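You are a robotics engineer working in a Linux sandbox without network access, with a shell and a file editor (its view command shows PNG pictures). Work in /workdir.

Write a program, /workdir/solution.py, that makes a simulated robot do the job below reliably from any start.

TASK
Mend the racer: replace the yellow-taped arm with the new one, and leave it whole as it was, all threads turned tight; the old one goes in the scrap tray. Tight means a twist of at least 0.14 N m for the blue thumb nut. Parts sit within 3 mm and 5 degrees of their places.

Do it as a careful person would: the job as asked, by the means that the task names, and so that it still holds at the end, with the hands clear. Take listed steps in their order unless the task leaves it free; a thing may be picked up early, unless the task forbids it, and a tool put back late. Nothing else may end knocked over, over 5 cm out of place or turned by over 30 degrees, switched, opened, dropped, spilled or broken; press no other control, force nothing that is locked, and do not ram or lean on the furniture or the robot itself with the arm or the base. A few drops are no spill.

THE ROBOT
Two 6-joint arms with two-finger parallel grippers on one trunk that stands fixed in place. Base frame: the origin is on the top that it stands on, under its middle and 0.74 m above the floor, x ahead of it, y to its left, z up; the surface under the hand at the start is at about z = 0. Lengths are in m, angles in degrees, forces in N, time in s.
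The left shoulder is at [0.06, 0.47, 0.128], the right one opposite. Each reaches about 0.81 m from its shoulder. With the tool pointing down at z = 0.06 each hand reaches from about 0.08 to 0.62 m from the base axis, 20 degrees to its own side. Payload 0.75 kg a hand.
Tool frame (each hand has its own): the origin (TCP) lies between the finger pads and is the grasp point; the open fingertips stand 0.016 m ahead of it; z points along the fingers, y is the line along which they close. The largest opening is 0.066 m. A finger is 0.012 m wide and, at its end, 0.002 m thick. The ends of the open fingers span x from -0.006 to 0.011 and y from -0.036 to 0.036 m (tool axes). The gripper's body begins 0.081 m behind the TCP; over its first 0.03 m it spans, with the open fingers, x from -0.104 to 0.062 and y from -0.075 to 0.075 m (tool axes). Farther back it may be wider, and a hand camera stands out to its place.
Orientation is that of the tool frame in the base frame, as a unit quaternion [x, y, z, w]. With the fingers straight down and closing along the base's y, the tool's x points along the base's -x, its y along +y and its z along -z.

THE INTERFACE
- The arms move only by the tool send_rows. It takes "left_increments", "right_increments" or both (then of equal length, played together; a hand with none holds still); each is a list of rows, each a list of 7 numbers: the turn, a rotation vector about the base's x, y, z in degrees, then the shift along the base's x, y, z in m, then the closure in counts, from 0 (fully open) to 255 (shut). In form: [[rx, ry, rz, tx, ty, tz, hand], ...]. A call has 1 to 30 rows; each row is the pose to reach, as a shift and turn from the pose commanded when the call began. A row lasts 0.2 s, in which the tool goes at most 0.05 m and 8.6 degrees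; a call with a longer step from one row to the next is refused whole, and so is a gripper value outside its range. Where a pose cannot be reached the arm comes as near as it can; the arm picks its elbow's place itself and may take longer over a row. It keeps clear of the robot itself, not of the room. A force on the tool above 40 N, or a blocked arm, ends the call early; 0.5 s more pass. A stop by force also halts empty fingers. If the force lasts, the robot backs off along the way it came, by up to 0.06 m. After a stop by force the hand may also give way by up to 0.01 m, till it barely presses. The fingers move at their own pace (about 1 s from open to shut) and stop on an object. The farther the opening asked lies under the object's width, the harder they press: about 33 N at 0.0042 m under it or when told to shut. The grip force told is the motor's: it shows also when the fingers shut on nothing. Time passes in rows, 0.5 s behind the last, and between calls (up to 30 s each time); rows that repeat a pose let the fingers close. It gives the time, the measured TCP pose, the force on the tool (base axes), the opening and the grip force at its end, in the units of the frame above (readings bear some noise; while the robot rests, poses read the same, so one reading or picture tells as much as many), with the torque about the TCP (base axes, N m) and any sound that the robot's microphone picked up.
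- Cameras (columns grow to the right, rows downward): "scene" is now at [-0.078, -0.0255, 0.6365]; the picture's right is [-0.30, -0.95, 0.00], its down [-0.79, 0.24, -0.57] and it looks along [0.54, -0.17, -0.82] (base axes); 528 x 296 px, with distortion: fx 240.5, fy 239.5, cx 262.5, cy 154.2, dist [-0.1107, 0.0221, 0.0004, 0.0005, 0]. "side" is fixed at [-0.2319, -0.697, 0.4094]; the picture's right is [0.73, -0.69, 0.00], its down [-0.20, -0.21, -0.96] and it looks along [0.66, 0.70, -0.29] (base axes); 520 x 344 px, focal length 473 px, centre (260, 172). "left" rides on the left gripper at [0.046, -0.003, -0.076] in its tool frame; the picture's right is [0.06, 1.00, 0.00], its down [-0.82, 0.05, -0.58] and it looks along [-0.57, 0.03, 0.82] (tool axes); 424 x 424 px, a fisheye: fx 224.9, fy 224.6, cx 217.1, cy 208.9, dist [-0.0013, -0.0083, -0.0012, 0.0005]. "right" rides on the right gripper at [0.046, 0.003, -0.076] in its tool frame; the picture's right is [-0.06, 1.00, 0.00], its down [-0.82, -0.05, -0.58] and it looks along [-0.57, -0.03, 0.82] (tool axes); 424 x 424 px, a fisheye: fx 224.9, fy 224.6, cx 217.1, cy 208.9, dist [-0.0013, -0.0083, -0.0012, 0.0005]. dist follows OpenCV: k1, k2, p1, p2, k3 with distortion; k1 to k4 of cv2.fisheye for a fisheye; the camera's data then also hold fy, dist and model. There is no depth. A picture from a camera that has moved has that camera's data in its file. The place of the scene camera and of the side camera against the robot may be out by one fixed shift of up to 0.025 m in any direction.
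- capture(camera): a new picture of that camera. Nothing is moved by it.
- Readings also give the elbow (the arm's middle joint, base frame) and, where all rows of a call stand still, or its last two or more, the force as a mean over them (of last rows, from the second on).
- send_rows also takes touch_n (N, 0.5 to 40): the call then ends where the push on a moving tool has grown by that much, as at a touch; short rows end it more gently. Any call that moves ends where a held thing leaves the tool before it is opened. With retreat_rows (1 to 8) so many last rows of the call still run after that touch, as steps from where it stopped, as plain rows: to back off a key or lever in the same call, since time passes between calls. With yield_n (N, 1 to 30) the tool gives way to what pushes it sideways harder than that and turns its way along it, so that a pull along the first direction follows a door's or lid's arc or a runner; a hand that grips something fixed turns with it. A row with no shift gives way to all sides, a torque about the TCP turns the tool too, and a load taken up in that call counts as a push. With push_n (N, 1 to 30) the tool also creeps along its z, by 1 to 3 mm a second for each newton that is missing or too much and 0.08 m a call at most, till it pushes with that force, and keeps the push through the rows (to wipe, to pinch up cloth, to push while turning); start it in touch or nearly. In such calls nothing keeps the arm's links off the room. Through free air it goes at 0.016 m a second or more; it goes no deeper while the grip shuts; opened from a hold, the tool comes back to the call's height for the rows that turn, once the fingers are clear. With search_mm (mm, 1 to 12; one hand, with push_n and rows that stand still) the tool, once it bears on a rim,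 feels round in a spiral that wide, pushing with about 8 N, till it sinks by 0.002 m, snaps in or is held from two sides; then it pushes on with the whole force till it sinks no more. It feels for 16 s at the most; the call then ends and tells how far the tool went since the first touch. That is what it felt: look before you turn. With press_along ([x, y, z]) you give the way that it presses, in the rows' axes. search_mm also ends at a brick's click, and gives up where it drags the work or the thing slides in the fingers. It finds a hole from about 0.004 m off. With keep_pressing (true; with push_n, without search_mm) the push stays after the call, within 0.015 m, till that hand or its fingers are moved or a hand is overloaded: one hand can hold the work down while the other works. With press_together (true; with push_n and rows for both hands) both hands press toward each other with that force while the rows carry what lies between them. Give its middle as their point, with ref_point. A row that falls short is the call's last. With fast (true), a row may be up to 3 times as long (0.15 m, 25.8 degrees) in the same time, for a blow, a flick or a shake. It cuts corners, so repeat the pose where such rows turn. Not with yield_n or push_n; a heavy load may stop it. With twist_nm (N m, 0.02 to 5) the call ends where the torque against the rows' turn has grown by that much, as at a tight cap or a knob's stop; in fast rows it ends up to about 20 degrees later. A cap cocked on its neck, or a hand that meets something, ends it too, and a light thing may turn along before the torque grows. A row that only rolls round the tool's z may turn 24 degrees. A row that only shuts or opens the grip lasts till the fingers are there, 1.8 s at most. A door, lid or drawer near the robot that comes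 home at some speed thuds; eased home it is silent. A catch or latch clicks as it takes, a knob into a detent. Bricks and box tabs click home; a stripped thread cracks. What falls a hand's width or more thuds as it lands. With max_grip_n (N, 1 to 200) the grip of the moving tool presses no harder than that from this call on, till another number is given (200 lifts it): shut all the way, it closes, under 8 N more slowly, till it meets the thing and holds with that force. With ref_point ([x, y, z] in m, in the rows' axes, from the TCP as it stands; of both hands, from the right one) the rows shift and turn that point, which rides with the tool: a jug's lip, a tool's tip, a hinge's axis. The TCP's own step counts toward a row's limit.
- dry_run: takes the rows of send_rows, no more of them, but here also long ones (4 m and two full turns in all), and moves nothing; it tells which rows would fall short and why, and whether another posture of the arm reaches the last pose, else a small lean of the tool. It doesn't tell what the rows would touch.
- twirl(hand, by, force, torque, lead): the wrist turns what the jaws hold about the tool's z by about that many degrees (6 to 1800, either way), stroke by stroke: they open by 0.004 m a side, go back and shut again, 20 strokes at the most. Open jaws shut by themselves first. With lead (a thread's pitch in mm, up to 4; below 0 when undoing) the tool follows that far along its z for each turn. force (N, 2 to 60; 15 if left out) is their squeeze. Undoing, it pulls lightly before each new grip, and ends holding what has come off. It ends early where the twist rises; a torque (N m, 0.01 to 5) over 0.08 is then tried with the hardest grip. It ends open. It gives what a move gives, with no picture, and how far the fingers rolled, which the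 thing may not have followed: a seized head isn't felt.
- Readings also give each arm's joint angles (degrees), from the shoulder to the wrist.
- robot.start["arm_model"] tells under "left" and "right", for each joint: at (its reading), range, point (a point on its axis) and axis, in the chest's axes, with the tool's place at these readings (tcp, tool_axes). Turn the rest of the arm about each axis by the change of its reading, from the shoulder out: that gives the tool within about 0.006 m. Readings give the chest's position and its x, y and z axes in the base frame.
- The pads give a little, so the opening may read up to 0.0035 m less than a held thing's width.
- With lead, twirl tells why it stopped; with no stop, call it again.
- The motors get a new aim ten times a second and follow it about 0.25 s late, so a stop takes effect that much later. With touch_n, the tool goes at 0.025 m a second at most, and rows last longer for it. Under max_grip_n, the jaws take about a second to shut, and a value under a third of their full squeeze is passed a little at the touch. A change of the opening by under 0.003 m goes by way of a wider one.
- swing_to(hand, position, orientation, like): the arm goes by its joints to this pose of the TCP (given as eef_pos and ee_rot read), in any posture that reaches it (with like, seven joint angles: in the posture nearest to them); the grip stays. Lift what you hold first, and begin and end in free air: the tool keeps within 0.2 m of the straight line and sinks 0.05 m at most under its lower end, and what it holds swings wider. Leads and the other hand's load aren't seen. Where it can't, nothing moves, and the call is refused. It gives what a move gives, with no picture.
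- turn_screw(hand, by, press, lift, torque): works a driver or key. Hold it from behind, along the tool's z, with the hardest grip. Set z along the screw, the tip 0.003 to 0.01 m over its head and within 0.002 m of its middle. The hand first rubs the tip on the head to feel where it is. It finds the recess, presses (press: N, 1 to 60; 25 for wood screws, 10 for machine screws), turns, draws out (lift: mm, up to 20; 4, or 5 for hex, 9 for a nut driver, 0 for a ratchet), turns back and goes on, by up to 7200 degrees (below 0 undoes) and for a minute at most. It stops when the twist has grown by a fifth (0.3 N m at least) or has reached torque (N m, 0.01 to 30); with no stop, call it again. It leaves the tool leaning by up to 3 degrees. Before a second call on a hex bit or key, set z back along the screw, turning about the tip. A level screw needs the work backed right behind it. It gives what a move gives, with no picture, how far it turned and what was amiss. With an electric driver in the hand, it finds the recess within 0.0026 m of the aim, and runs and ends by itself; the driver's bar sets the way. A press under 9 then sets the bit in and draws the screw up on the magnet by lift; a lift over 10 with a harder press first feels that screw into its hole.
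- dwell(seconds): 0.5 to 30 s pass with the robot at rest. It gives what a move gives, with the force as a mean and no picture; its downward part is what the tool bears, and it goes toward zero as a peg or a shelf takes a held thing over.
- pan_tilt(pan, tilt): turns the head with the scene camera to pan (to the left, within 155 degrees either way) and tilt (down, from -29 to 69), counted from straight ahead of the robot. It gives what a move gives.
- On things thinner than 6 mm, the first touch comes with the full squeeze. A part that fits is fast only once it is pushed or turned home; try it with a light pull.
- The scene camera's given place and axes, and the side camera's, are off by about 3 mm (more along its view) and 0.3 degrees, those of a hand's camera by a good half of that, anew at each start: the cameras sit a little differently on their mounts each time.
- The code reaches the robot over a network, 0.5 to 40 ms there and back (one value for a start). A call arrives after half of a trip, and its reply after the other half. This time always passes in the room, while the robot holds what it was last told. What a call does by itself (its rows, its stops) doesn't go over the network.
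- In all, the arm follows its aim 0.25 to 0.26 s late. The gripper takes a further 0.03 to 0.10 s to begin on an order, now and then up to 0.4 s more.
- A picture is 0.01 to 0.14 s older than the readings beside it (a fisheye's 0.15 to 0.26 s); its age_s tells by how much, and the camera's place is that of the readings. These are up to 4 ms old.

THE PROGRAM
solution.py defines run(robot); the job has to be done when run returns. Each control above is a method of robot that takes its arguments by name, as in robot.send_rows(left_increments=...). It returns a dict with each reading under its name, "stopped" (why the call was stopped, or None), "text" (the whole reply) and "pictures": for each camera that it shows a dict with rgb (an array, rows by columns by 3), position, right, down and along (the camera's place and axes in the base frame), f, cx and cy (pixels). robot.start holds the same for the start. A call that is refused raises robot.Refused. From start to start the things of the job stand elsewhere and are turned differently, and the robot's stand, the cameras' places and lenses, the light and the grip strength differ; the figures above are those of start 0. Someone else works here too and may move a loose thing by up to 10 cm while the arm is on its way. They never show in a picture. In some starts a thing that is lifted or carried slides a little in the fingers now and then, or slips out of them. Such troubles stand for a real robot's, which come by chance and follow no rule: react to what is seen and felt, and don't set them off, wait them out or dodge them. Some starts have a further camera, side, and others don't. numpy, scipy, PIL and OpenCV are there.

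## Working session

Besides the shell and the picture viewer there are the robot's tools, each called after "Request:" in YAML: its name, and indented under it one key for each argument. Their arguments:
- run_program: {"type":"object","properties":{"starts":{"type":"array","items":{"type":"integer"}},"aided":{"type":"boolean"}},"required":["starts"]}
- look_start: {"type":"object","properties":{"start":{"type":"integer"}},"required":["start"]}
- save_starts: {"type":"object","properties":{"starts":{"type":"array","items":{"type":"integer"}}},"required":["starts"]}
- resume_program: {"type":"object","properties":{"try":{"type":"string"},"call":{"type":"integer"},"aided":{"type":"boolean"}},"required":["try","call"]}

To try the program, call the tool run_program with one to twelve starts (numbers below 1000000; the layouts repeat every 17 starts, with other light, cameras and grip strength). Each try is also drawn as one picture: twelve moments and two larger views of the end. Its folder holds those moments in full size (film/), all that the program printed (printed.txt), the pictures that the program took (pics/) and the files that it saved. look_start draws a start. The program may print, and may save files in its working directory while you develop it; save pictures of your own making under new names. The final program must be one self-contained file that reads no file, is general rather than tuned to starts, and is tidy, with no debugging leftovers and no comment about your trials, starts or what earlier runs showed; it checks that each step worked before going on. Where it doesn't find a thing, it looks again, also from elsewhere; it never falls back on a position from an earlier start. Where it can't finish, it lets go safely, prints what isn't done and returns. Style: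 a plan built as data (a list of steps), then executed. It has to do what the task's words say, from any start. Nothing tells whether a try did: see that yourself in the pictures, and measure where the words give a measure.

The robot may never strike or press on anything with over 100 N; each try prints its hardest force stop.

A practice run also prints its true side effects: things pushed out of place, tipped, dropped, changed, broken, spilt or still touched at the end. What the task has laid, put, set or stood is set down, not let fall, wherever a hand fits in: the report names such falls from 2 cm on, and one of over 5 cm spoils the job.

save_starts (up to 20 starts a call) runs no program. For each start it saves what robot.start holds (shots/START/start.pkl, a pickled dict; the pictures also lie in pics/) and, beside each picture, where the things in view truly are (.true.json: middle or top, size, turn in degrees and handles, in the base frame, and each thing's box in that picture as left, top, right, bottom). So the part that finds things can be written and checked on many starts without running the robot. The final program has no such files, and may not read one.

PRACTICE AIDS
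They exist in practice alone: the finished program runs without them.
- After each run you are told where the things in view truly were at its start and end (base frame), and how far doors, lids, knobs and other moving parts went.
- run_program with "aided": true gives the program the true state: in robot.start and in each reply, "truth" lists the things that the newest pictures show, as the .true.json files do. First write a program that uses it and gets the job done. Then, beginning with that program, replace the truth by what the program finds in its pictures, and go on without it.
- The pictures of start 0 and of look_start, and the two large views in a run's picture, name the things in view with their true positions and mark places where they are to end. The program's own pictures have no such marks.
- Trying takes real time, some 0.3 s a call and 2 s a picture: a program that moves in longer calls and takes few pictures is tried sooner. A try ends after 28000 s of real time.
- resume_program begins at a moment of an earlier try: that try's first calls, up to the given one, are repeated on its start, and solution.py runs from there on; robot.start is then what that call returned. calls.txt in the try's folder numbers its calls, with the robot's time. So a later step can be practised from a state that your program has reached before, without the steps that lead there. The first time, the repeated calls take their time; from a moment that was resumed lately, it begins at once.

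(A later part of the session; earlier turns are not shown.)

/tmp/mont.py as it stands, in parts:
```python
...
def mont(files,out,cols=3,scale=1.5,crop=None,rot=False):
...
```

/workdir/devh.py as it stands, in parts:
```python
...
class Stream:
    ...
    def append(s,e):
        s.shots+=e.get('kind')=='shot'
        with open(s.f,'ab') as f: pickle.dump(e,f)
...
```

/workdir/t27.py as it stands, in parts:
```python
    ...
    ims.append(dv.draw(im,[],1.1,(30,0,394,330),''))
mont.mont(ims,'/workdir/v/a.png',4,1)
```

View /workdir/runs/043_start4020/film.png

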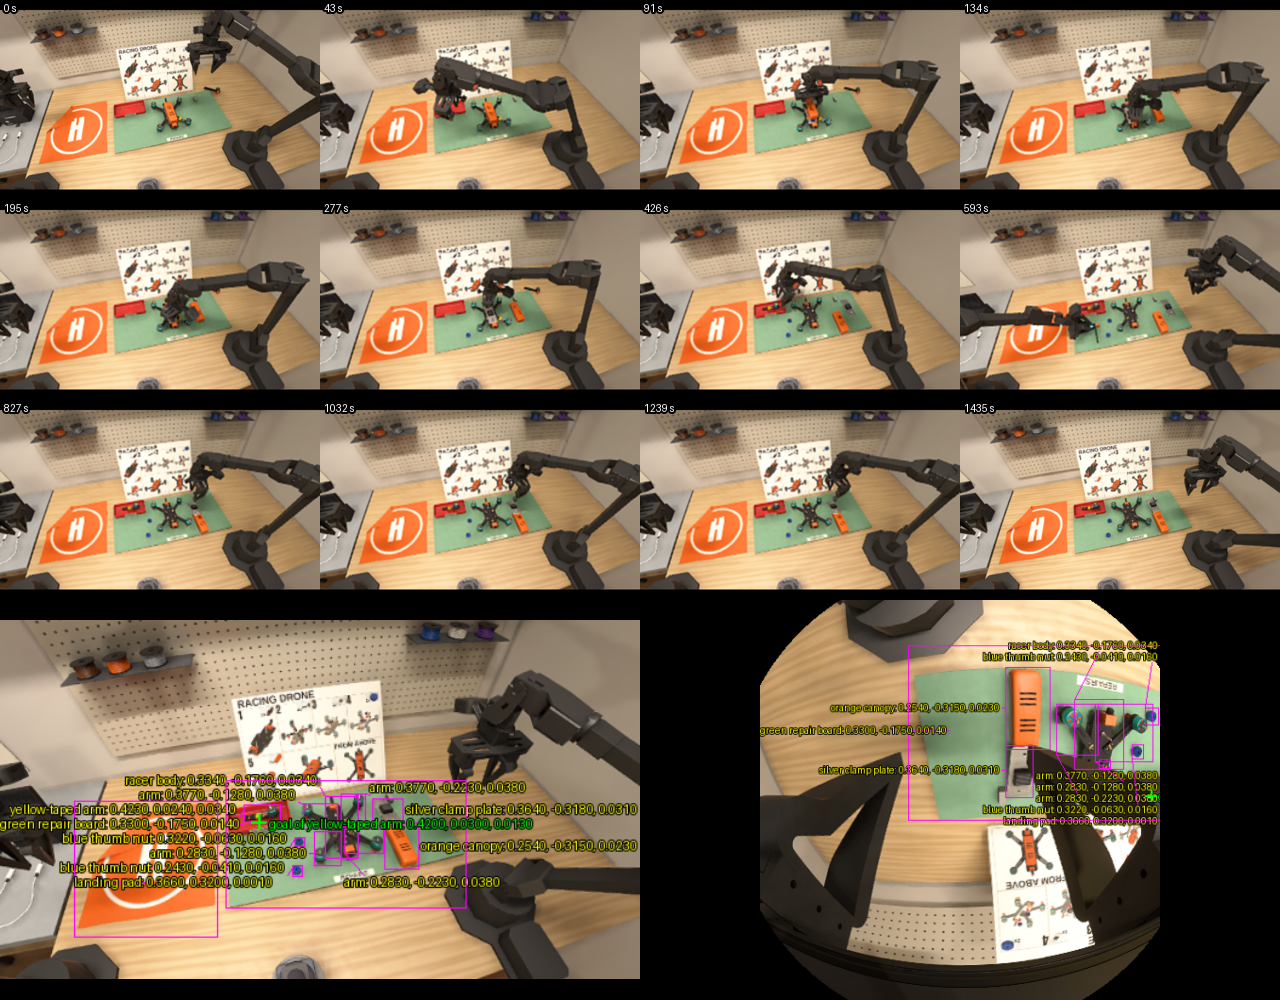

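View /workdir/runs/043_start4025/film.png

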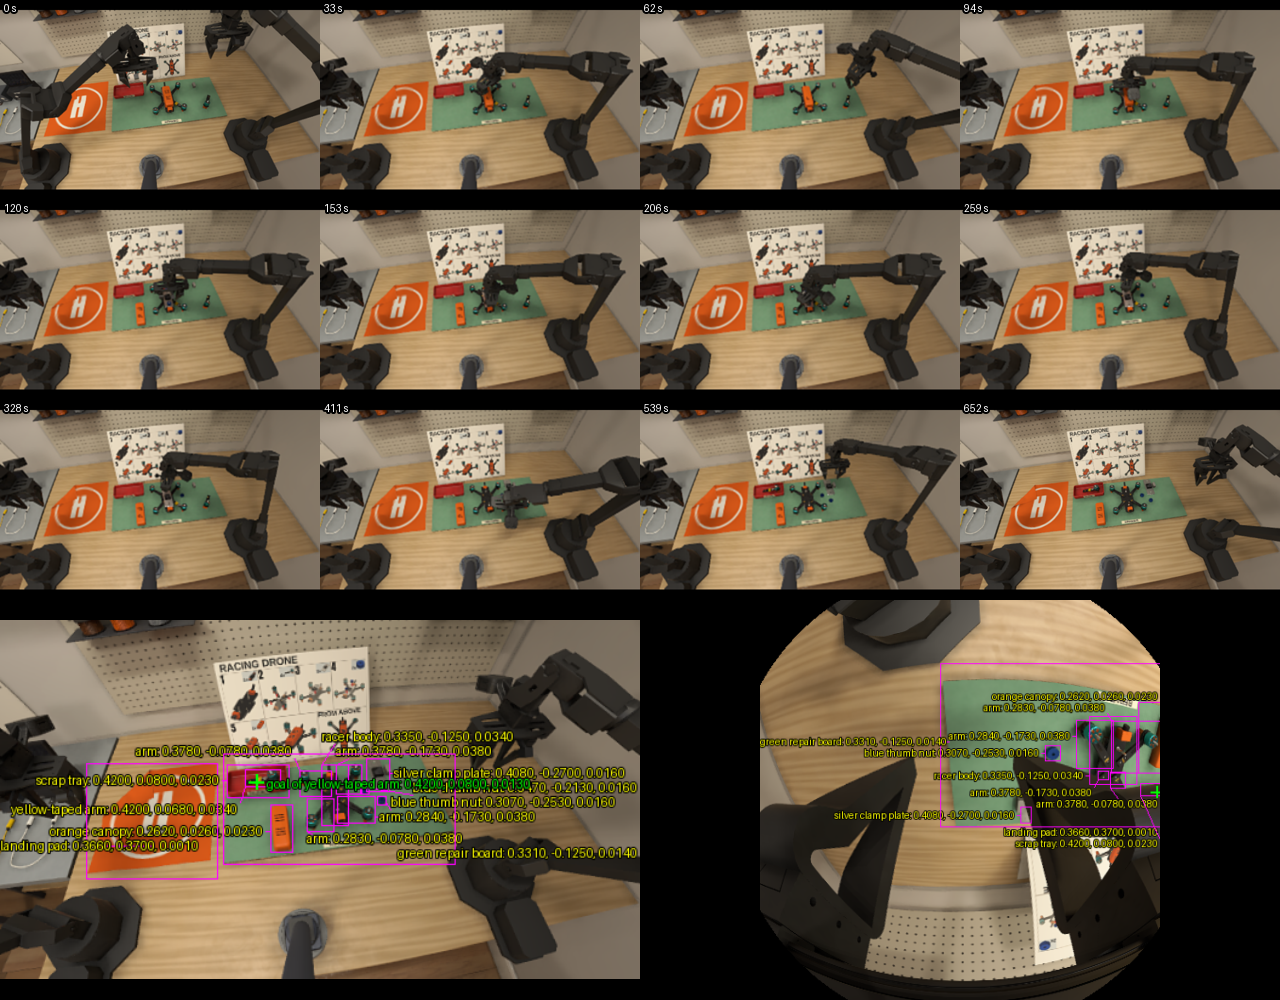

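```bash
cd /workdir && cat > pv.py <<'EOF'
"""pv.py RUN_startS cols scale picnumbers... : montage of a run's own pictures (nearest following number)"""
import sys,glob,cv2,os; from mont import mont
F={int(os.path.basename(f).split('_')[0]):f for f in glob.glob(f'/workdir/runs/{sys.argv[1]}/pics/*.png')}
if len(sys.argv)==2: print(sorted(F)); sys.exit()
ims=[]
for n in map(int,sys.argv[4:]):
    k=min(F,key=lambda k:abs(k-n)); im=cv2.imread(F[k]); cv2.putText(im,os.path.basename(F[k])[:-4],(4,16),0,.55,(255,0,255),1); ims.append(im)
mont(ims,'/workdir/v/a.png',int(sys.argv[2]),float(sys.argv[3]))
EOF
python3 pv.py 043_start4020; python3 pv.py 043_start4025; cat runs/043_start4025/pics/$(ls runs/043_start4025/pics | tail -2 | head -1) | head -30 | tr -d '\n ' ; echo; grep -c . runs/043_start4025/calls.txt; head -3 runs/043_start4025/calls.txt
```

```text
[0, 5, 7, 11, 14, 18, 22, 23, 27, 29, 32, 35, 37, 40, 44, 46, 51, 57, 63, 70, 74, 81, 89, 96, 105, 112, 119, 126, 130, 132, 137, 142, 150, 154, 160, 167, 174, 180, 187, 194, 200, 206, 208, 212, 218, 223, 226, 230, 234, 240, 244, 246, 251, 255, 260, 265, 268, 271, 277, 279, 285, 290, 295, 301, 304, 308, 313, 316, 320, 322, 328, 332, 337, 345, 347, 352, 356, 359, 361, 363, 365, 368, 372, 377, 379, 383, 391, 393, 408, 410, 426, 428, 442, 444, 459, 461, 475, 477, 491, 493, 511, 513, 528, 530, 545, 547, 553, 555, 560, 562, 567, 569, 574, 576]
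[0, 5, 7, 11, 14, 18, 21, 22, 27, 31, 35, 38, 40, 43, 48, 51, 56, 61, 67, 76, 80, 87, 96, 103, 110, 117, 124, 134, 139, 141, 147, 152, 160, 163, 170, 178, 186, 194, 201, 208, 214, 217, 220, 225, 230, 236, 238, 242, 247, 252, 256, 259, 263, 267, 274, 278, 280, 284, 289, 291, 293, 295, 297, 299, 301, 303, 306, 308, 310, 312, 314, 316, 318, 320, 322, 324, 327, 330, 332, 334, 336, 338, 341, 346, 352, 354, 362, 364, 373, 375, 383, 386, 394, 396, 405, 407]
{"position":[0.4566,-0.285,0.1246],"right":[-0.1804,-0.9834,-0.02],"down":[-0.7683,0.1281,0.6272],"along":[-0.6142,0.1284,-0.7786],"f":224.9,"cx":217.1,"cy":208.9,"fy":224.6,"dist":[-0.0013,-0.0083,-0.0012,0.0005],"model":"fisheye","age_s":0.215}
367
1 2.7 s swing_to
2 4.1 s swing_to
3 8.8 s send_rows
```

```bash
cd /workdir && python3 pv.py 043_start4020 4 0.9 212 218 223 226 372 377 379 383 391 393 408 545 && cp v/a.png v/b.png && python3 pv.py 043_start4025 4 0.9 220 225 230 236 341 346 352 354 362 364 373 375
```

```text
(no output)
```

View /workdir/v/b.png

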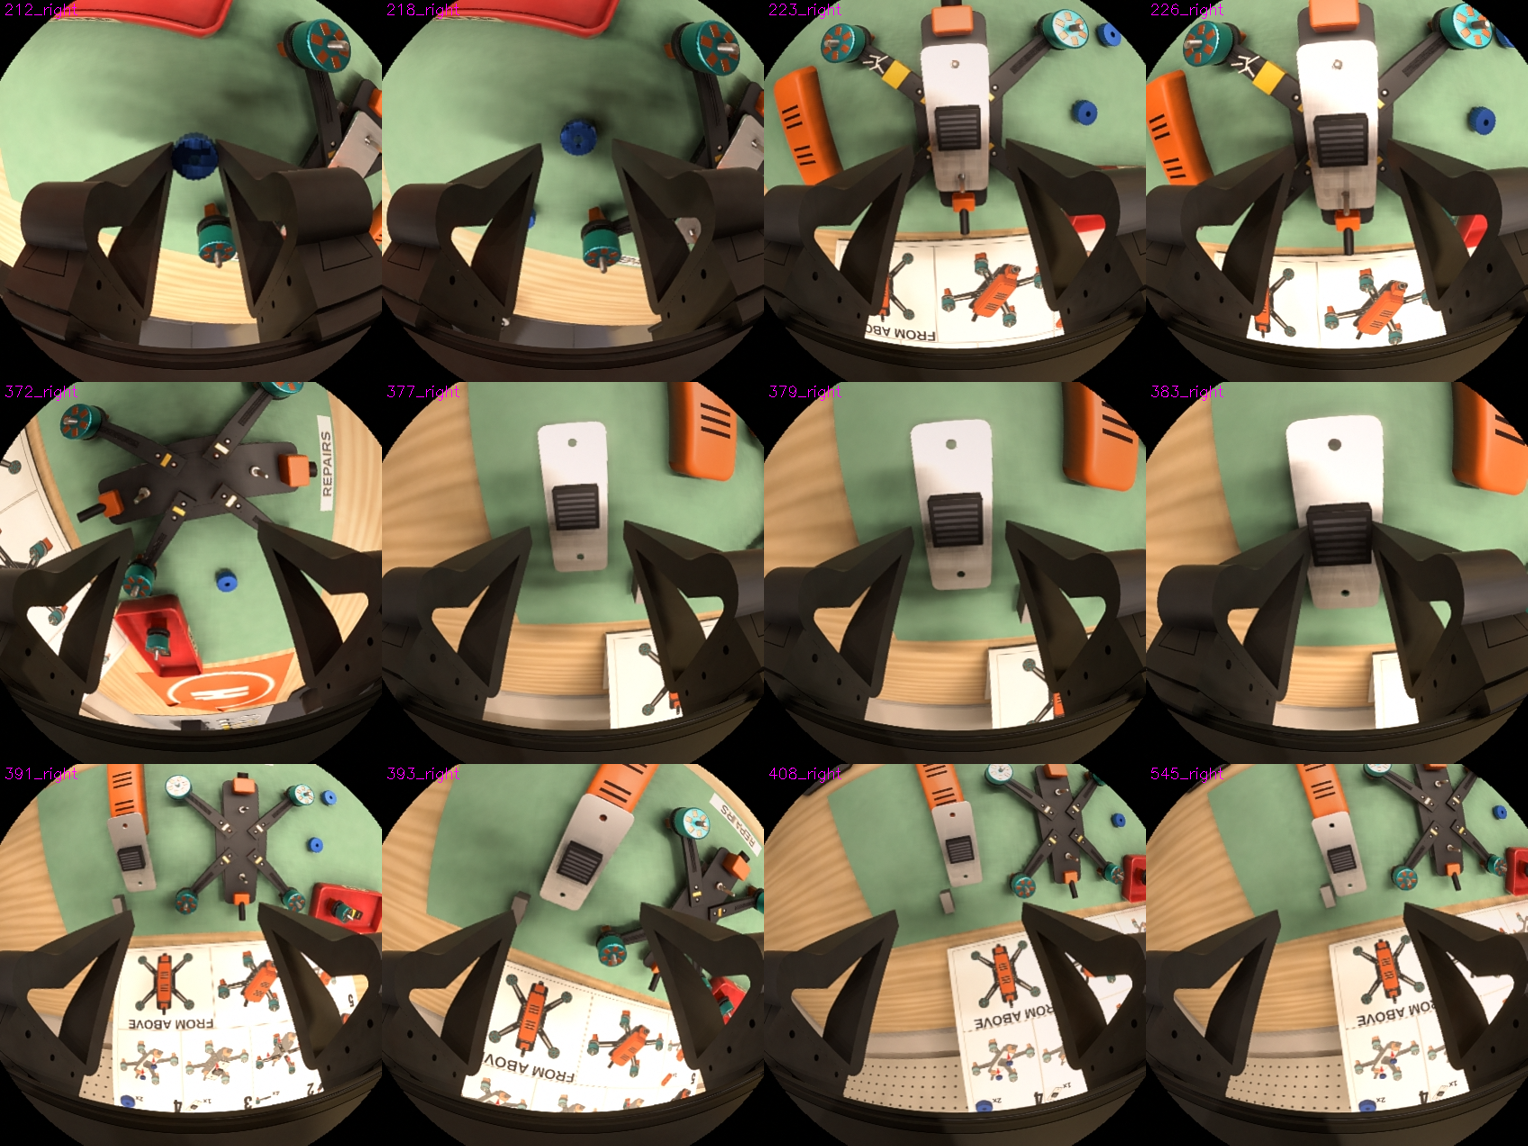

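View /workdir/v/a.png

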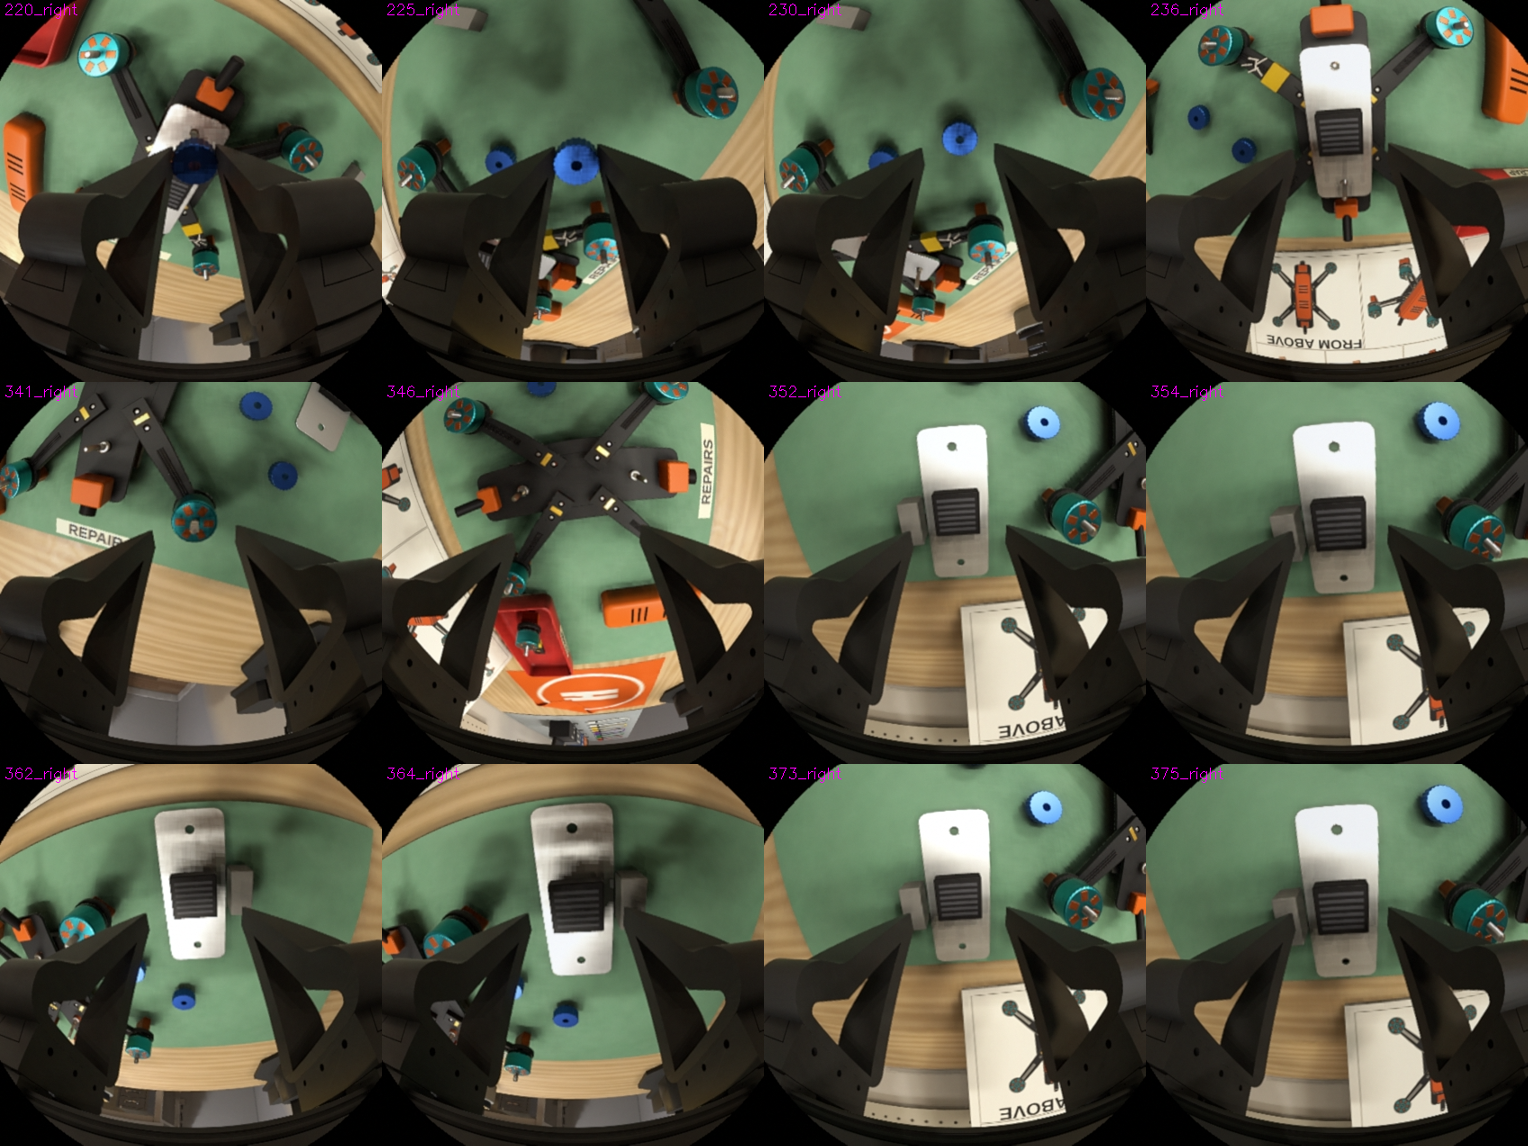

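```bash
cd /workdir && mkdir -p bak043 && cp geo.py sight.py parts.py hand.py job.py main.py head.txt bak043/ && wc -l geo.py sight.py parts.py hand.py job.py main.py solution.py && cat job.py
```

```text
   186 geo.py
   235 sight.py
   211 parts.py
   217 hand.py
   936 job.py
    59 main.py
  1820 solution.py
  3664 total
from hand import *
import devh  # DEV

# ---- The job ----

HEADROOM = 76.0  # the least height for travel over the racer
STEEPEST = 58.0  # the most that the tool leans from the vertical
BACK = 42.0  # the straight way along which the fingers come up to a part
PITCH = 0.8  # of the studs' thread
THREAD = 4.8  # the length of thread that a nut runs down
STROKE = 320.0  # one turn of the wrist at a nut
GENTLE, SQUEEZE, FIRM, HARDEST = 10, 18, 26, 200  # grip forces in N
TIGHT = 0.14  # the twist of a tight nut in N m
CELL = 5.0  # of the map of the bare board
GRID = np.moveaxis(np.mgrid[120:520:CELL, -560:560:CELL, BOARD:BOARD + 1], 0, -1)[:, :, 0]


def cells_of(points):
    """The cells of the map that lie under these points."""
    cells = np.round((points - GRID[0, 0])[:, :2] / CELL).astype(int)
    return tuple(np.clip(cells, 0, np.array(GRID.shape[:2]) - 1).T)


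class Job:
    """What is known of the bench, and the steps of the repair. Whatever does not work raises Trouble."""

    def __init__(self, robot):
        self.hands = [Hand(robot, side) for side in ("right", "left")]
        self.hand, self.parts = self.hands[0], make_parts()
        self.body, self.around = self.parts["body"], surroundings()
        self.bare, self.planned, self.shunned = np.zeros(GRID.shape[:2], bool), [], []

    # Seeing

    def scene(self, *without):
        """The solids and poses of all parts whose places are known."""
        return [(p.solids, p.pose) for p in self.parts.values() if p.local is not None and p not in without]

    def arms(self):
        """The arms that now sit on the racer."""
        return [part for part in self.parts.values() if part.base is self.body and part.colour == "teal"]

    def racer(self):
        """The racer with what now sits on it, as one part."""
        seated = [s.moved(p.local) for p in self.parts.values() if p.base is self.body for s in p.solids]
        racer = Part("racer", self.body.solids + seated, "orange")
        racer.put(self.body.pose, None)
        return racer

    def locate(self, view, arms):
        """Brings the racer's pose up to date from its body and these arms; tells whether it was seen well."""
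        pose, others = self.body.pose, self.scene(self.body, *arms)
        solids = self.body.solids + [solid.moved(arm.local) for arm in arms for solid in arm.solids]
        stages = NEAR if arms else NEAR[2:]
        fit = view.fit(solids, pose, others, [2, 2, 0.5, 0.2, 0.2, 1], stages=stages, prior=level(pose))
        trace("body", fit, pose)  # DEV
        enough = 90 if arms else 50
        if fit.share < 0.55 and fit.count > 1.5 * enough * fit.share:
            starts = [shift(x, y) @ level(pose) for x, y in ((0, 0), (-8, -8), (-8, 8), (8, -8), (8, 8))]
            wider = max((view.fit(solids, start, others, [8, 8, 0.5, 0.2, 0.2, 4], stages=WIDE) for start in starts),
                        key=lambda fit: fit.share)
            trace("wider", wider, pose)  # DEV
            self.body.sure = wider.share > 0.3
            fit = wider if wider.share > fit.share + 0.1 else fit
        seen = fit.share > 0.55 and fit.count > enough
        if seen:
            self.body.put(fit.pose, None)
            self.body.sure = True
        return seen

    def look(self):
        """Takes a picture with the working hand, and keeps track of the racer and the bare board in it."""
        view, was_sure = self.hand.look(), self.body.sure
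        self.locate(view, self.arms())
        if was_sure and not self.body.sure:
            raise Trouble("the racer is not where it was")
        if self.body.sure and not self.load():
            self.note_ground(view)
        return view

    def relocate(self):
        """Looks for the racer from high up, unless its place is sure."""
        for yaw in (35, -35, 100):
            view = None if self.body.sure else self.look_at(self.body.place, 200, yaw)
            if self.body.sure:
                return
            racer = self.racer()
            if fit := self.spot(view, racer, racer.place, 130):
                self.body.local, self.body.sure = facing(fit.pose, racer.pose), True
                return
        raise Trouble("the racer is nowhere to be seen")

    def inspect(self):
        """Looks down on the racer and measures how each part sits on it."""
        self.open(FULL_GAP)
        for yaw in (35, -35, 100):
            self.relocate()
            view = self.look_at(self.body.place, 105, yaw)
            self.body.sure = view is not None and self.locate(view, [])
            if self.body.sure:
                break
        else:
            raise Trouble("the racer is not seen well")
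        for part in self.parts.values():
            if part.base is self.body and not part.small:
                part.sure |= self.track(view, part, [1.5, 1.5, 0.3, 0.3, 0.3, 1.5])
                trace(f"  sits {part.name} {unstep(inv(part.seat) @ part.local)}")  # DEV

    def seated(self, part):
        """Whether the part sits at its place on the racer."""
        if part.base is not self.body:
            return False
        off = inv(part.seat) @ part.local
        return np.linalg.norm(carry(off, part.centre) - part.centre) < 2.5 and np.linalg.norm(unstep(off)[3:]) < 3.5

    def track(self, view, part, spread=None):
        """Refits a part near its known pose; tells whether it was seen there."""
        if spread is None and part.base is self.body:
            spread = [0.1, 0.1, 2, 0.1, 0.1, 0.1] if part.small else [1.5, 1.5, 1, 1, 1, 2]
        elif spread is None:
            spread = [4, 4, 0.3, 1, 1, 1] if part.small else [4, 4, 4, 3, 3, 5]
        fit = view.fit(part.solids, part.pose, self.scene(part), spread, stages=WIDE)
        trace(part.name, fit, part.pose, part=part)  # DEV
        seen = fit.share > 0.5 and fit.count > 12
        if seen:
            part.put(fit.pose, part.base)
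        return seen

    def note_ground(self, view):
        """Marks which of the board's points in sight are bare."""
        points = GRID.reshape(-1, 3)
        uv, rays = view.pixels(points), unit(points - view.eye[:3, 3])
        seen = np.flatnonzero(view.lens.sees(uv) & (rays[:, 2] < -0.6))
        seen = seen[np.isinf(view.cast(self.scene(), uv[seen])[0])]
        u, v = np.round(uv[seen]).astype(int).T
        self.bare.flat[seen] = (view.tints()[STUFF["ground"]] & ~view.glare)[v, u]

    def spot(self, view, part, near, radius=np.inf, hint=None):
        """The best fit of a part within a radius around a place, or None. A hint makes the search thorough."""
        def weigh(pose, score):
            fit = view.fit(part.solids, pose, others, [8, 8, 10, 10, 10, 10], stages=WIDE)
            place, points = carry(fit.pose, part.centre), carry(fit.pose, part.points)
            sunk = max(-min(points[:, 2].min(), self.clearance(points, part, limit=0) if single else 0), 0)
            fit.score = score
            fit.merit = fit.weight * (0.5 + score) * (1 if tilt(fit.pose) < 25 else 0.8) / (1 + (sunk / 15) ** 2)
            ruled_out = any(np.linalg.norm(place - other) <= 15 for other in part.not_at)
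            if fit.share > 0.55 and fit.count > (6 if part.small else 20) and not ruled_out:
                fits.append(fit)

        def search(rests, radius, count):
            def allowed(places):
                inside = (places[:, 0] > 30) & (places[:, 0] < (550 if part.colour in ("teal", "blue") else 470))
                return inside & (np.linalg.norm(places[:, :2] - near[:2], axis=1) < radius)

            guesses = view.guesses(part.solids, part.colour, rests, others, allowed, count)
            for score, pose in guesses + [(score, hint) for score, _ in guesses[:1] if hint is not None]:
                weigh(pose, score)

        def best():
            return max(fits, key=lambda fit: fit.merit, default=None)

        if view is None:
            return None
        single, fits = part.name in self.parts, []
        others = self.scene(part) if single else [(held.solids, held.pose) for held in self.load()]
        search(part.rests, radius, 4)
        if len(part.grips) and (hint is not None or not fits or best().share < 0.8):
            search(part.leanings(), min(radius, 170), 16)
            if fit := not part.small and best():
                ridge = part.points[carry(fit.pose, part.points * (0, 1, 1))[:, 2].argmax()]
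                for pivot, rolls in ((part.centre, (-30, -15, 15, 30, 90, 180, 270)),
                                     (ridge, (-120, -90, -60, -30, 30, 60, 90, 120))):
                    for roll in rolls:
                        weigh(fit.pose @ shift(*pivot) @ turn("x", roll) @ shift(*-pivot), fit.score)
        trace(f"spot {part.name} {len(fits)}", best(), best() and best().pose, part=best() and part)  # DEV
        return best()

    def look_at(self, place, distance, yaw=0.0, lean=0.0):
        """Looks at a place on the bench from above, leaning out from the shoulder as far as reach demands."""
        outward = place[:2] - self.hand.points[0, :2]
        spot = shift(*place[:2], BOARD) @ turn("z", np.degrees(np.arctan2(outward[1], outward[0])))
        for out in (0, 10, 20, -12, 30, 40, 50):
            for more in (0, -40, 40):
                aim = spot @ turn("y", -out) @ turn("z", yaw + more) @ turn("y", lean)
                goal = aim @ DOWN @ shift(-20, 0, -distance)
                if self.can_stand(self.hand, goal, FULL_GAP, 10):
                    self.travel(goal)
                    return self.look() if self.hand.calibrated and self.body.local is not None else self.hand.look()
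        return None

    def hand_for(self, place, reach=810):
        """The working hand, unless the place is beyond this reach and nearer to the other one."""
        def distance(hand):
            return max(np.linalg.norm(place[:2] - hand.points[0, :2]), reach) - (hand is self.hand)

        return min(self.hands, key=distance)

    def gauge(self, nut):
        """Tells from two slanting looks how a nut lies and where; returns whether it was seen."""
        self.use(self.hand_for(nut.place, 720))
        views = (self.look_at(nut.place, 85, yaw, -25) for yaw in (-60, 60, 0, 130, -130))
        views = list(itertools.islice((view for view in views if view and view.shows(nut.place, self.scene(nut))), 2))
        lies = [turn("z", yaw) @ rest for rest in nut.rests
                for yaw in range(0, 360, 30 if 5 < tilt(rest) < 175 else 360)]
        trials = [[view.fit(nut.solids, shift(*(nut.place - carry(lie, nut.centre))) @ lie, self.scene(nut),
                            [6, 6, 3, 0.3, 0.3, 10], stages=WIDE) for view in views] for lie in lies]
        merits = [sum(fit.weight for fit in fits) for fits in trials]
        lie, fits = lies[np.argmax(merits)], trials[np.argmax(merits)]
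        if len(fits) < 2 or min(fit.share for fit in fits) < 0.5:
            return False
        ways = [unit(carry(fit.pose, nut.centre) - view.eye[:3, 3]) for fit, view in zip(fits, views)]
        across = [np.eye(3) - np.outer(way, way) for way in ways]
        place = np.linalg.solve(sum(across), sum(a @ view.eye[:3, 3] for a, view in zip(across, views)))
        pose = shift(*(place - carry(lie, nut.centre))) @ lie
        above = min((nut.lowest(pose) - floor for floor in (0, BOARD)), key=abs)
        nut.put(shift(z=-above * (abs(above) < 4)) @ pose, None)
        trace(f"gauge {above:.1f} {np.round(sorted(merits)[-2:], 2)} {devh.err(nut, nut.pose)}")  # DEV
        return True

    def confirm(self, part, pose, yaw):
        """Looks closely where a part seems to lie, in doubt from more sides; returns the fit borne out, or None."""
        place, views, poses = carry(pose, part.centre), [], []
        self.use(self.hand_for(place))
        for more in (0, 80, -80):
            view = self.look_at(place, 85 + part.size / 3, yaw + more)
            fit = self.spot(view, part, place, 110, pose)
            if not fit:
                continue
            if fit.share > 0.65 and part.small or fit.share > 0.8 and fit.count > 100 and not views:
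                return fit
            views.append(view)
            poses.append(fit.pose)
            trials = [[view.fit(part.solids, p, self.scene(part), [2] * 6) for view in views] for p in poses]
            fits = max(trials, key=lambda fits: sum(fit.weight for fit in fits))
            trace(f"confirm {[[(round(f.share, 2), int(f.count)) for f in fits] for fits in trials]}".replace("np.float64", ""))  # DEV
            if sum(fit.share > 0.65 and fit.count > 30 for fit in fits) > 1:
                return max(fits, key=lambda fit: fit.count)
        return None

    def find(self, part, last):
        """Searches for a part, from where it should be outward, and makes sure of it from close by."""
        before = None if part.local is None else part.pose
        part.base, part.local, part.sure = None, before, False
        places = sorted((np.array([x, y, last[2]]) for x in (170, 330, 440) for y in range(-520, 450, 190)),
                        key=lambda place: np.linalg.norm(place - last))
        for place, yaw in [(last, -40), (last, 70), (last, 160)] + [(place, -20) for place in places]:
            self.use(self.hand_for(place))
            self.open(FULL_GAP)
            fit = self.spot(self.look_at(place, 200, yaw), part, last)
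            if fit := fit and self.confirm(part, fit.pose, yaw + 40):
                part.local = facing(fit.pose, before) if part.twofold else fit.pose
                part.sure = not part.small or self.gauge(part)
                if part.sure:
                    return
                part.local = before
        part.not_at.clear()
        raise Trouble(f"the {part.name} is nowhere to be seen")

    # Getting to know the racer and the arms

    def find_racer(self, body):
        """Finds the racer and its taped arm, and learns the working arm's offsets on it."""
        for hand in self.hands[::-1]:
            hand.swing(hand.resting)
        arms = [solid for slot in SLOTS for solid in arm_solids(at=turn("z", slot))]
        whole = Part("racer", body_solids() + canopy_solids() + arms, "orange")
        for place in np.array([(310, -130), (310, 0), (310, -280)]):
            fit = self.spot(self.look_at(place, 220, -50), whole, place)
            if fit and fit.count > 120:
                break
        else:
            raise Trouble("the racer is nowhere to be seen")
        whole.put(fit.pose, None)
        self.calibrate(whole)
        view = self.hand.look()
        tape = view.tints()[STUFF["yellow"]].astype(np.float32)
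        marks = view.pixels(np.array([carry(whole.pose @ turn("z", a), (57.5, 0, 35.6)) for a in SLOTS]))
        yellow = [cv2.getRectSubPix(tape, (7, 7), tuple(uv)).mean() for uv in marks.tolist()]
        trace(f"tape {yellow}")  # DEV
        if max(yellow) < 0.2:
< truncated lines 290-636 >
...e, False))
            goals += [stop @ tip for stop in goals if tilt(stop) < 5 for tip in part.tips]
            if way := self.route(part, part.pose, [goal @ spin for spin in part.spins for goal in goals], False):
                return way
        return None

    def drag(self, part):
        """Sets shut fingertips on a part that no grip gets at, and draws it toward the open."""
        def room(tool, way):
            fingers = [carry(shift(*share * way) @ tool, gripper_points(0)) for share in (0, 1)]
            return (min(self.clearance(points, part, limit=4) for points in fingers)
                    + sum(self.clearance(outline + share * way, part, limit=8) for share in (0.3, 0.6, 1)) / 3)

        part.sure, outline = False, carry(part.pose, part.points)
        tops = seen_from_above(part.solids, part.pose, 12)[0]
        tools = [shift(*top) @ turn("z", yaw) @ DOWN @ shift(-3, 0, 4 - TIP)
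                 for top in tops for yaw in (-90, -45, 0, 45, 90)]
        tools = [tool for tool in tools if self.can_stand(self.hand, shift(z=60) @ tool, 0, 2, part)]
        ways = 30 * np.c_[disc(1, 12), np.zeros(12)]
        if not tools:
            raise Trouble(f"no hand gets at the {part.name}")
        tool, way = max(((tool, way) for tool in tools for way in ways), key=lambda option: room(*option))
        trace(f"drag {unstep(tool @ DOWN).round()} {way.round()} {room(tool, way):.1f}")  # DEV
        self.travel(shift(z=30) @ tool)
        self.hand.set_gap(0, max_grip_n=GENTLE)
        self.settle(shift(z=9) @ tool)
        for goal in (tool, shift(*way) @ tool, shift(*way[:2], 30) @ tool):
            self.go(goal, 6, learn=False)

    def refresh(self, part):
        """Makes sure of where the racer and a part are before the hand goes for it."""
        self.relocate()
        if part.small and part.base is None and part.sure:
            part.sure = self.gauge(part)
        if not part.sure:
            self.find(part, part.place)

    def take(self, part, goals, fussy=True):
        """Gets the part into the fingers so that it can be put at one of the goals, and returns that goal."""
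        for _ in range(7):
            held = part.base is self.hand
            self.refresh(part)
            places = goals()
            way = self.route(part, None if held else part.pose, places, fussy)
            devh.snapshot(self, part, way)  # DEV
            if held and way is None:
                self.put_aside(part)
                continue
            if way is None and (detour := self.relay(part, places, fussy)) is None:
                if part.base is self.body:
                    break
                self.drag(part)
                continue
            hand, grip, goal = way or detour
            self.planned = [part.pose @ grip.pose, goal @ grip.pose]
            trace(f"take {part.name} {hand.side} {way is None} {grip.width} {unstep(part.pose @ grip.pose @ DOWN).round()} {unstep(goal @ grip.pose @ DOWN).round()} t{tilt(goal):.0f}")  # DEV
            if not held:
                self.use(hand)
                part.grip = grip
                self.reach_for(part)
                self.shut(part)
                self.lift(part)
            if way:
                return goal
            self.set_down(part, goal)
        raise Trouble(f"no grip takes the {part.name} to its place")

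    def put_aside(self, part):
        """Lays the held part on the board: upright if the grip allows it, else as it hangs in the fingers."""
        way = self.route(part, None, self.parking(part), False)
        if way:
            return self.set_down(part, way[2])
        tool = turn("z", heading(self.hand.pose @ DOWN)) @ DOWN
        rest = shift(z=BOARD - min(part.lowest(tool @ part.local), -TIP - 2)) @ tool @ part.local
        goals = [goal for goal in self.free_poses(part, rest, [0], self.body.place)
                 if self.hand.posture(goal @ inv(part.local)) is not None]
        if not goals:
            raise Trouble(f"there is no room to lay the {part.name} aside")
        self.set_down(part, goals[0])
        part.sure = False

    def park(self, part):
        """Takes a part and lays it aside on the board."""
        self.set_down(part, self.take(part, lambda: self.parking(part), False))

    def miss(self, part, seat):
        """How far the part's holes lie from their places."""
        off = carry(part.pose, part.holes) - carry(self.body.pose @ seat, part.holes)
        trace(f"miss {off.round(1).tolist()} f {self.hand.reply[self.hand.side + '_force']}", once=True)  # DEV
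        return off

    def line_up(self, part, seat, entry):
        """Holds the part over its pins so that a turn of the shoulder alone sinks it onto them; returns that turn."""
        hand = self.hand
        for attempt in range(20):
            self.check_hold(part)
            off = self.miss(part, seat).mean(0) - (0, 0, entry - 1)
            lever = carry(part.pose, part.holes).mean(0) - hand.pose[:3, 3]
            jacobian = hand.forward(hand.q + hand.offsets)[1]
            shifts, turns = hand.stand[:3, :3] @ jacobian[:3], hand.stand[:3, :3] @ jacobian[3:]
            slopes = shifts + np.radians(np.cross(turns.T, lever)).T
            sink = -np.eye(6)[1] / slopes[2, 1]
            beside = (off + slopes @ sink * off[2])[:2]
            askew = np.linalg.norm(np.ptp(self.miss(part, seat)[:, :2], axis=0))
            trace(f"beside {beside} askew {askew:.1f}")  # DEV
            if not 2 < off[2] < 7.5 or np.linalg.norm(beside) > 2.5 or askew > 1.4:
                self.go(shift(*-(slopes @ sink * 4.5)[:2], entry + 3.5) @ self.body.pose @ seat @ inv(part.local), 4)
            elif np.linalg.norm(beside) > part.leeway * (1 + attempt / 15):
                hand.nudge(np.r_[0, 0, 0, np.linalg.solve(slopes[:2, 3:5], -0.8 * beside), 0])
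            else:
                return sink * (off[2] + 4.5)
        raise Trouble(f"the {part.name} cannot be lined up")

    def insert(self, part, seat):
        """Lowers the held part onto its pins or studs; tells whether it went all the way."""
        entry = part.entry - seat[2, 3]
        self.hand.nudge(self.line_up(part, seat, entry))
        self.check_hold(part)
        if self.miss(part, seat)[:, 2].max() > entry - 1.5:
            return False
        for height in np.linspace(entry - 5, -1.5, int(entry / 8) + 2)[1:]:
            self.go(shift(z=height) @ self.body.pose @ seat @ inv(part.local), 3, learn=False)
            self.check_hold(part)
            if self.miss(part, seat)[:, 2].max() > max(height + 4, 2):
                return False
        return True

    def bring(self, part, seats):
        """Takes a part and lowers it onto one of these seats, without letting go; returns that seat."""
        goal = self.take(part, lambda: [self.body.pose @ seat for seat in seats])
        seat = min(seats, key=lambda seat: apart(goal, self.body.pose @ seat))
        for _ in range(3):
            self.travel(shift(z=part.entry + 12 - seat[2, 3]) @ self.body.pose @ seat @ inv(part.local))
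            self.hand.sounds.clear()
            if self.insert(part, seat):
                return seat
        self.go(shift(z=12) @ self.hand.pose, 6)
        self.put_aside(part)
        self.inspect()
        raise Trouble(f"the {part.name} does not go onto its place")

    def leave(self, part, seat):
        """Lets go of a part on the racer and sees that it stays on its seat."""
        self.let_go(part, self.body.pose @ seat, self.body)
        if not part.sure and not part.small:
            self.inspect()
        if not part.sure or np.abs(self.miss(part, seat)).max() > 3:
            part.put(part.pose, None)
            raise Trouble(f"the {part.name} has not stayed at its place")
        part.local = seat

    def check_seat(self, part):
        """Looks whether the part sits right on the racer."""
        self.inspect()
        if not self.seated(part):
            raise Trouble(f"the {part.name} sits askew")

    def mount(self, part):
        """Puts an arm or the plate in its place, unless it sits there."""
        if not self.seated(part):
            self.leave(part, self.bring(part, [part.seat]))
            self.check_seat(part)

    def straighten(self, arm):
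        """An arm has play on its pins till it is clamped. Fingers that shut where its motor belongs straighten it."""
        for _ in range(3):
            if abs(heading(inv(arm.seat) @ arm.local)) < 1.5:
                return
            self.approach(arm, arm.seat)
            self.reach_for(arm, arm.seat)
            self.shut(arm, GENTLE)
            self.let_go(arm, self.body.pose @ arm.seat, self.body)
            self.inspect()

    def snap_on(self, part):
        """Puts the canopy on and pushes till it is heard to snap."""
        if not self.seated(part):
            self.bring(part, [part.seat])
            for depth in (4, 7, 10, 13):
                if "snap" not in self.hand.sounds:
                    self.go(shift(z=-depth) @ self.body.pose @ inv(part.local), 3, learn=False)
            if "snap" not in self.hand.sounds:
                raise Trouble(f"the {part.name} does not snap on")
            self.leave(part, part.seat)
        self.check_seat(part)

    def start_nut(self, nut):
        """Sets a nut on the end of its stud's thread."""
        self.leave(nut, self.bring(nut, [nut.seat @ shift(z=THREAD) @ turn("z", a) for a in range(0, 360, 45)]))
        nut.rise = THREAD

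    def over_stud(self, nut, roll, inset=1.0):
        """The tool's pose around a nut on its stud, with the wrist at this angle."""
        yaw = heading(self.hand.pose @ DOWN) + self.hand.wrist - roll
        place = carry(self.body.pose @ nut.seat, (0, 0, 42.8 + TIP + nut.rise / 2))
        return shift(*place) @ turn("z", yaw) @ DOWN @ shift(-inset)

    def straddle(self, nut, roll):
        """Brings the open fingers down around a nut on its stud."""
        self.approach(nut, nut.local)
        self.travel(nut.pose @ nut.grip.pose @ shift(z=-25))
        self.open(nut.grip.width + 6)
        self.hand.roll(roll - self.hand.wrist)
        self.look()
        self.settle(self.over_stud(nut, roll) @ shift(z=-12), 1.3)
        self.settle(self.over_stud(nut, roll), 2, 5)

    def regrip(self, nut, roll, force, inset=1.0):
        """Opens, rolls the wrist to this angle and takes the nut again; returns the rise at which it was seen."""
        hand = self.hand
        self.open(nut.grip.width + 6)
        if abs(hand.wrist - roll) > 5:
            hand.roll_to(self.over_stud(nut, roll, inset))
        nut.local = nut.seat @ shift(z=nut.rise)
        self.track(self.look(), nut)
        trace(f"height {nut.local[2, 3]:.2f} model {nut.rise:.2f}")  # DEV
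        trace(f"regrip {error(self.over_stud(nut, roll, inset), hand.pose)[:3]}")  # DEV
        self.settle(self.over_stud(nut, roll, inset), 1.4)
        self.shut(nut, force)
        return nut.local[2, 3]

    def stroke(self, nut, degrees, **options):
        """Turns the gripped nut along its thread; tells whether the whole stroke was made."""
        hand = self.hand
        before = hand.wrist
        whole = hand.roll(degrees, **options)
        trace(f"stroke {hand.wrist - before:.0f} gap {hand.gap:.1f} mz {hand.twist} {whole}")  # DEV
        if not self.holds(nut):
            raise Trouble(f"the fingers have slid off the {nut.name}")
        nut.rise = np.clip(nut.rise + PITCH * (before - hand.wrist) / 360, 0, THREAD)
        nut.local = nut.seat @ shift(z=nut.rise)
        return whole

    def unscrew(self, nut):
        """Turns a nut off its thread and lays it aside."""
        if nut.base is self.body:
            self.straddle(nut, STROKE / 2)
            seen = []
            while len(seen) * STROKE < 360 * (THREAD / PITCH + 1) or max(seen[-3:]) < min(seen[0], 1) + THREAD / 2:
                if len(seen) == 12:
                    raise Trouble(f"the {nut.name} does not come off")
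                seen.append(self.regrip(nut, STROKE / 2, SQUEEZE if nut.rise else FIRM))
                self.stroke(nut, -STROKE)
            self.lift(nut)
        self.park(nut)

    def run_down(self, nut, till=0.0):
        """Turns a nut till it bears on the plate, or till its rise is under the one given."""
        self.straddle(nut, -STROKE / 2)
        for _ in range(12):
            self.regrip(nut, -STROKE / 2, FIRM)
            bears = not self.stroke(nut, STROKE, twist_nm=0.06) and nut.rise < 2
            if bears or nut.rise < till:
                return self.let_go(nut, nut.pose, self.body)
        raise Trouble(f"the {nut.name} does not run down its stud")

    def run_on(self, nut):
        """Turns a nut on till about a turn is left, so that the plate lies loose and flat on the arms."""
        self.run_down(nut, PITCH)

    def tighten(self, nut):
        """Turns a nut on in small steps till the twist, less the wrist's own friction, is well over what is asked."""
        self.straddle(nut, -32)
        hand, twists = self.hand, [0, 0, 0]

        def small_step():
            hand.roll(8)
            return hand.twist

        def reached():
            return sorted(twists)[-3]

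        friction = np.mean([small_step() for _ in range(6)])
        for _ in range(6):
            self.regrip(nut, -32, HARDEST, inset=2.0)
            trace(f"yaw {devh.yaw(nut)}")  # DEV
            gripped = hand.pose[:2, 3]
            for _ in range(8):
                twists.append(small_step() - friction)
                if np.linalg.norm(hand.pose[:2, 3] - gripped) > 4 or reached() > 1.7 * TIGHT:
                    break
            trace(f"twists {friction:.3f} {np.round(twists[-8:], 2)} gap {hand.gap:.1f}")  # DEV
            if reached() > 1.7 * TIGHT:
                break
        self.let_go(nut, nut.pose, self.body)
        trace(f"yaw {devh.yaw(nut)}")  # DEV
        if reached() < 1.1 * TIGHT:
            raise Trouble(f"the {nut.name} does not get tight")

    def scrap(self, part):
        """Lays a part into the scrap tray."""
        tray = self.parts["tray"]
        if not tray.sure:
            for held in self.load():
                self.put_aside(held)
            self.find(tray, tray.place)
        floor = shift(z=4) @ level(tray.pose)
        goals = [floor @ shift(x) @ turn("z", yaw) @ shift(-carry(rest, part.centre)[0]) @ rest
                 for rest in part.rests[:2] for x in (0, -16, 16) for yaw in (0, 180, -12, 168, 12, 192)]
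        self.set_down(part, self.take(part, lambda: goals, False), tray)
        if not part.sure:
            self.find(part, part.place)
        if np.any(np.abs(carry(inv(tray.pose) @ part.pose, part.points)[:, :2]) > (86, 42)):
            raise Trouble(f"the {part.name} does not lie in the tray")

    def withdraw(self, _=None):
        """Lays down what is held and takes the hand away from the bench."""
        for part in self.load():
            self.put_aside(part)
        self.go_home()
```

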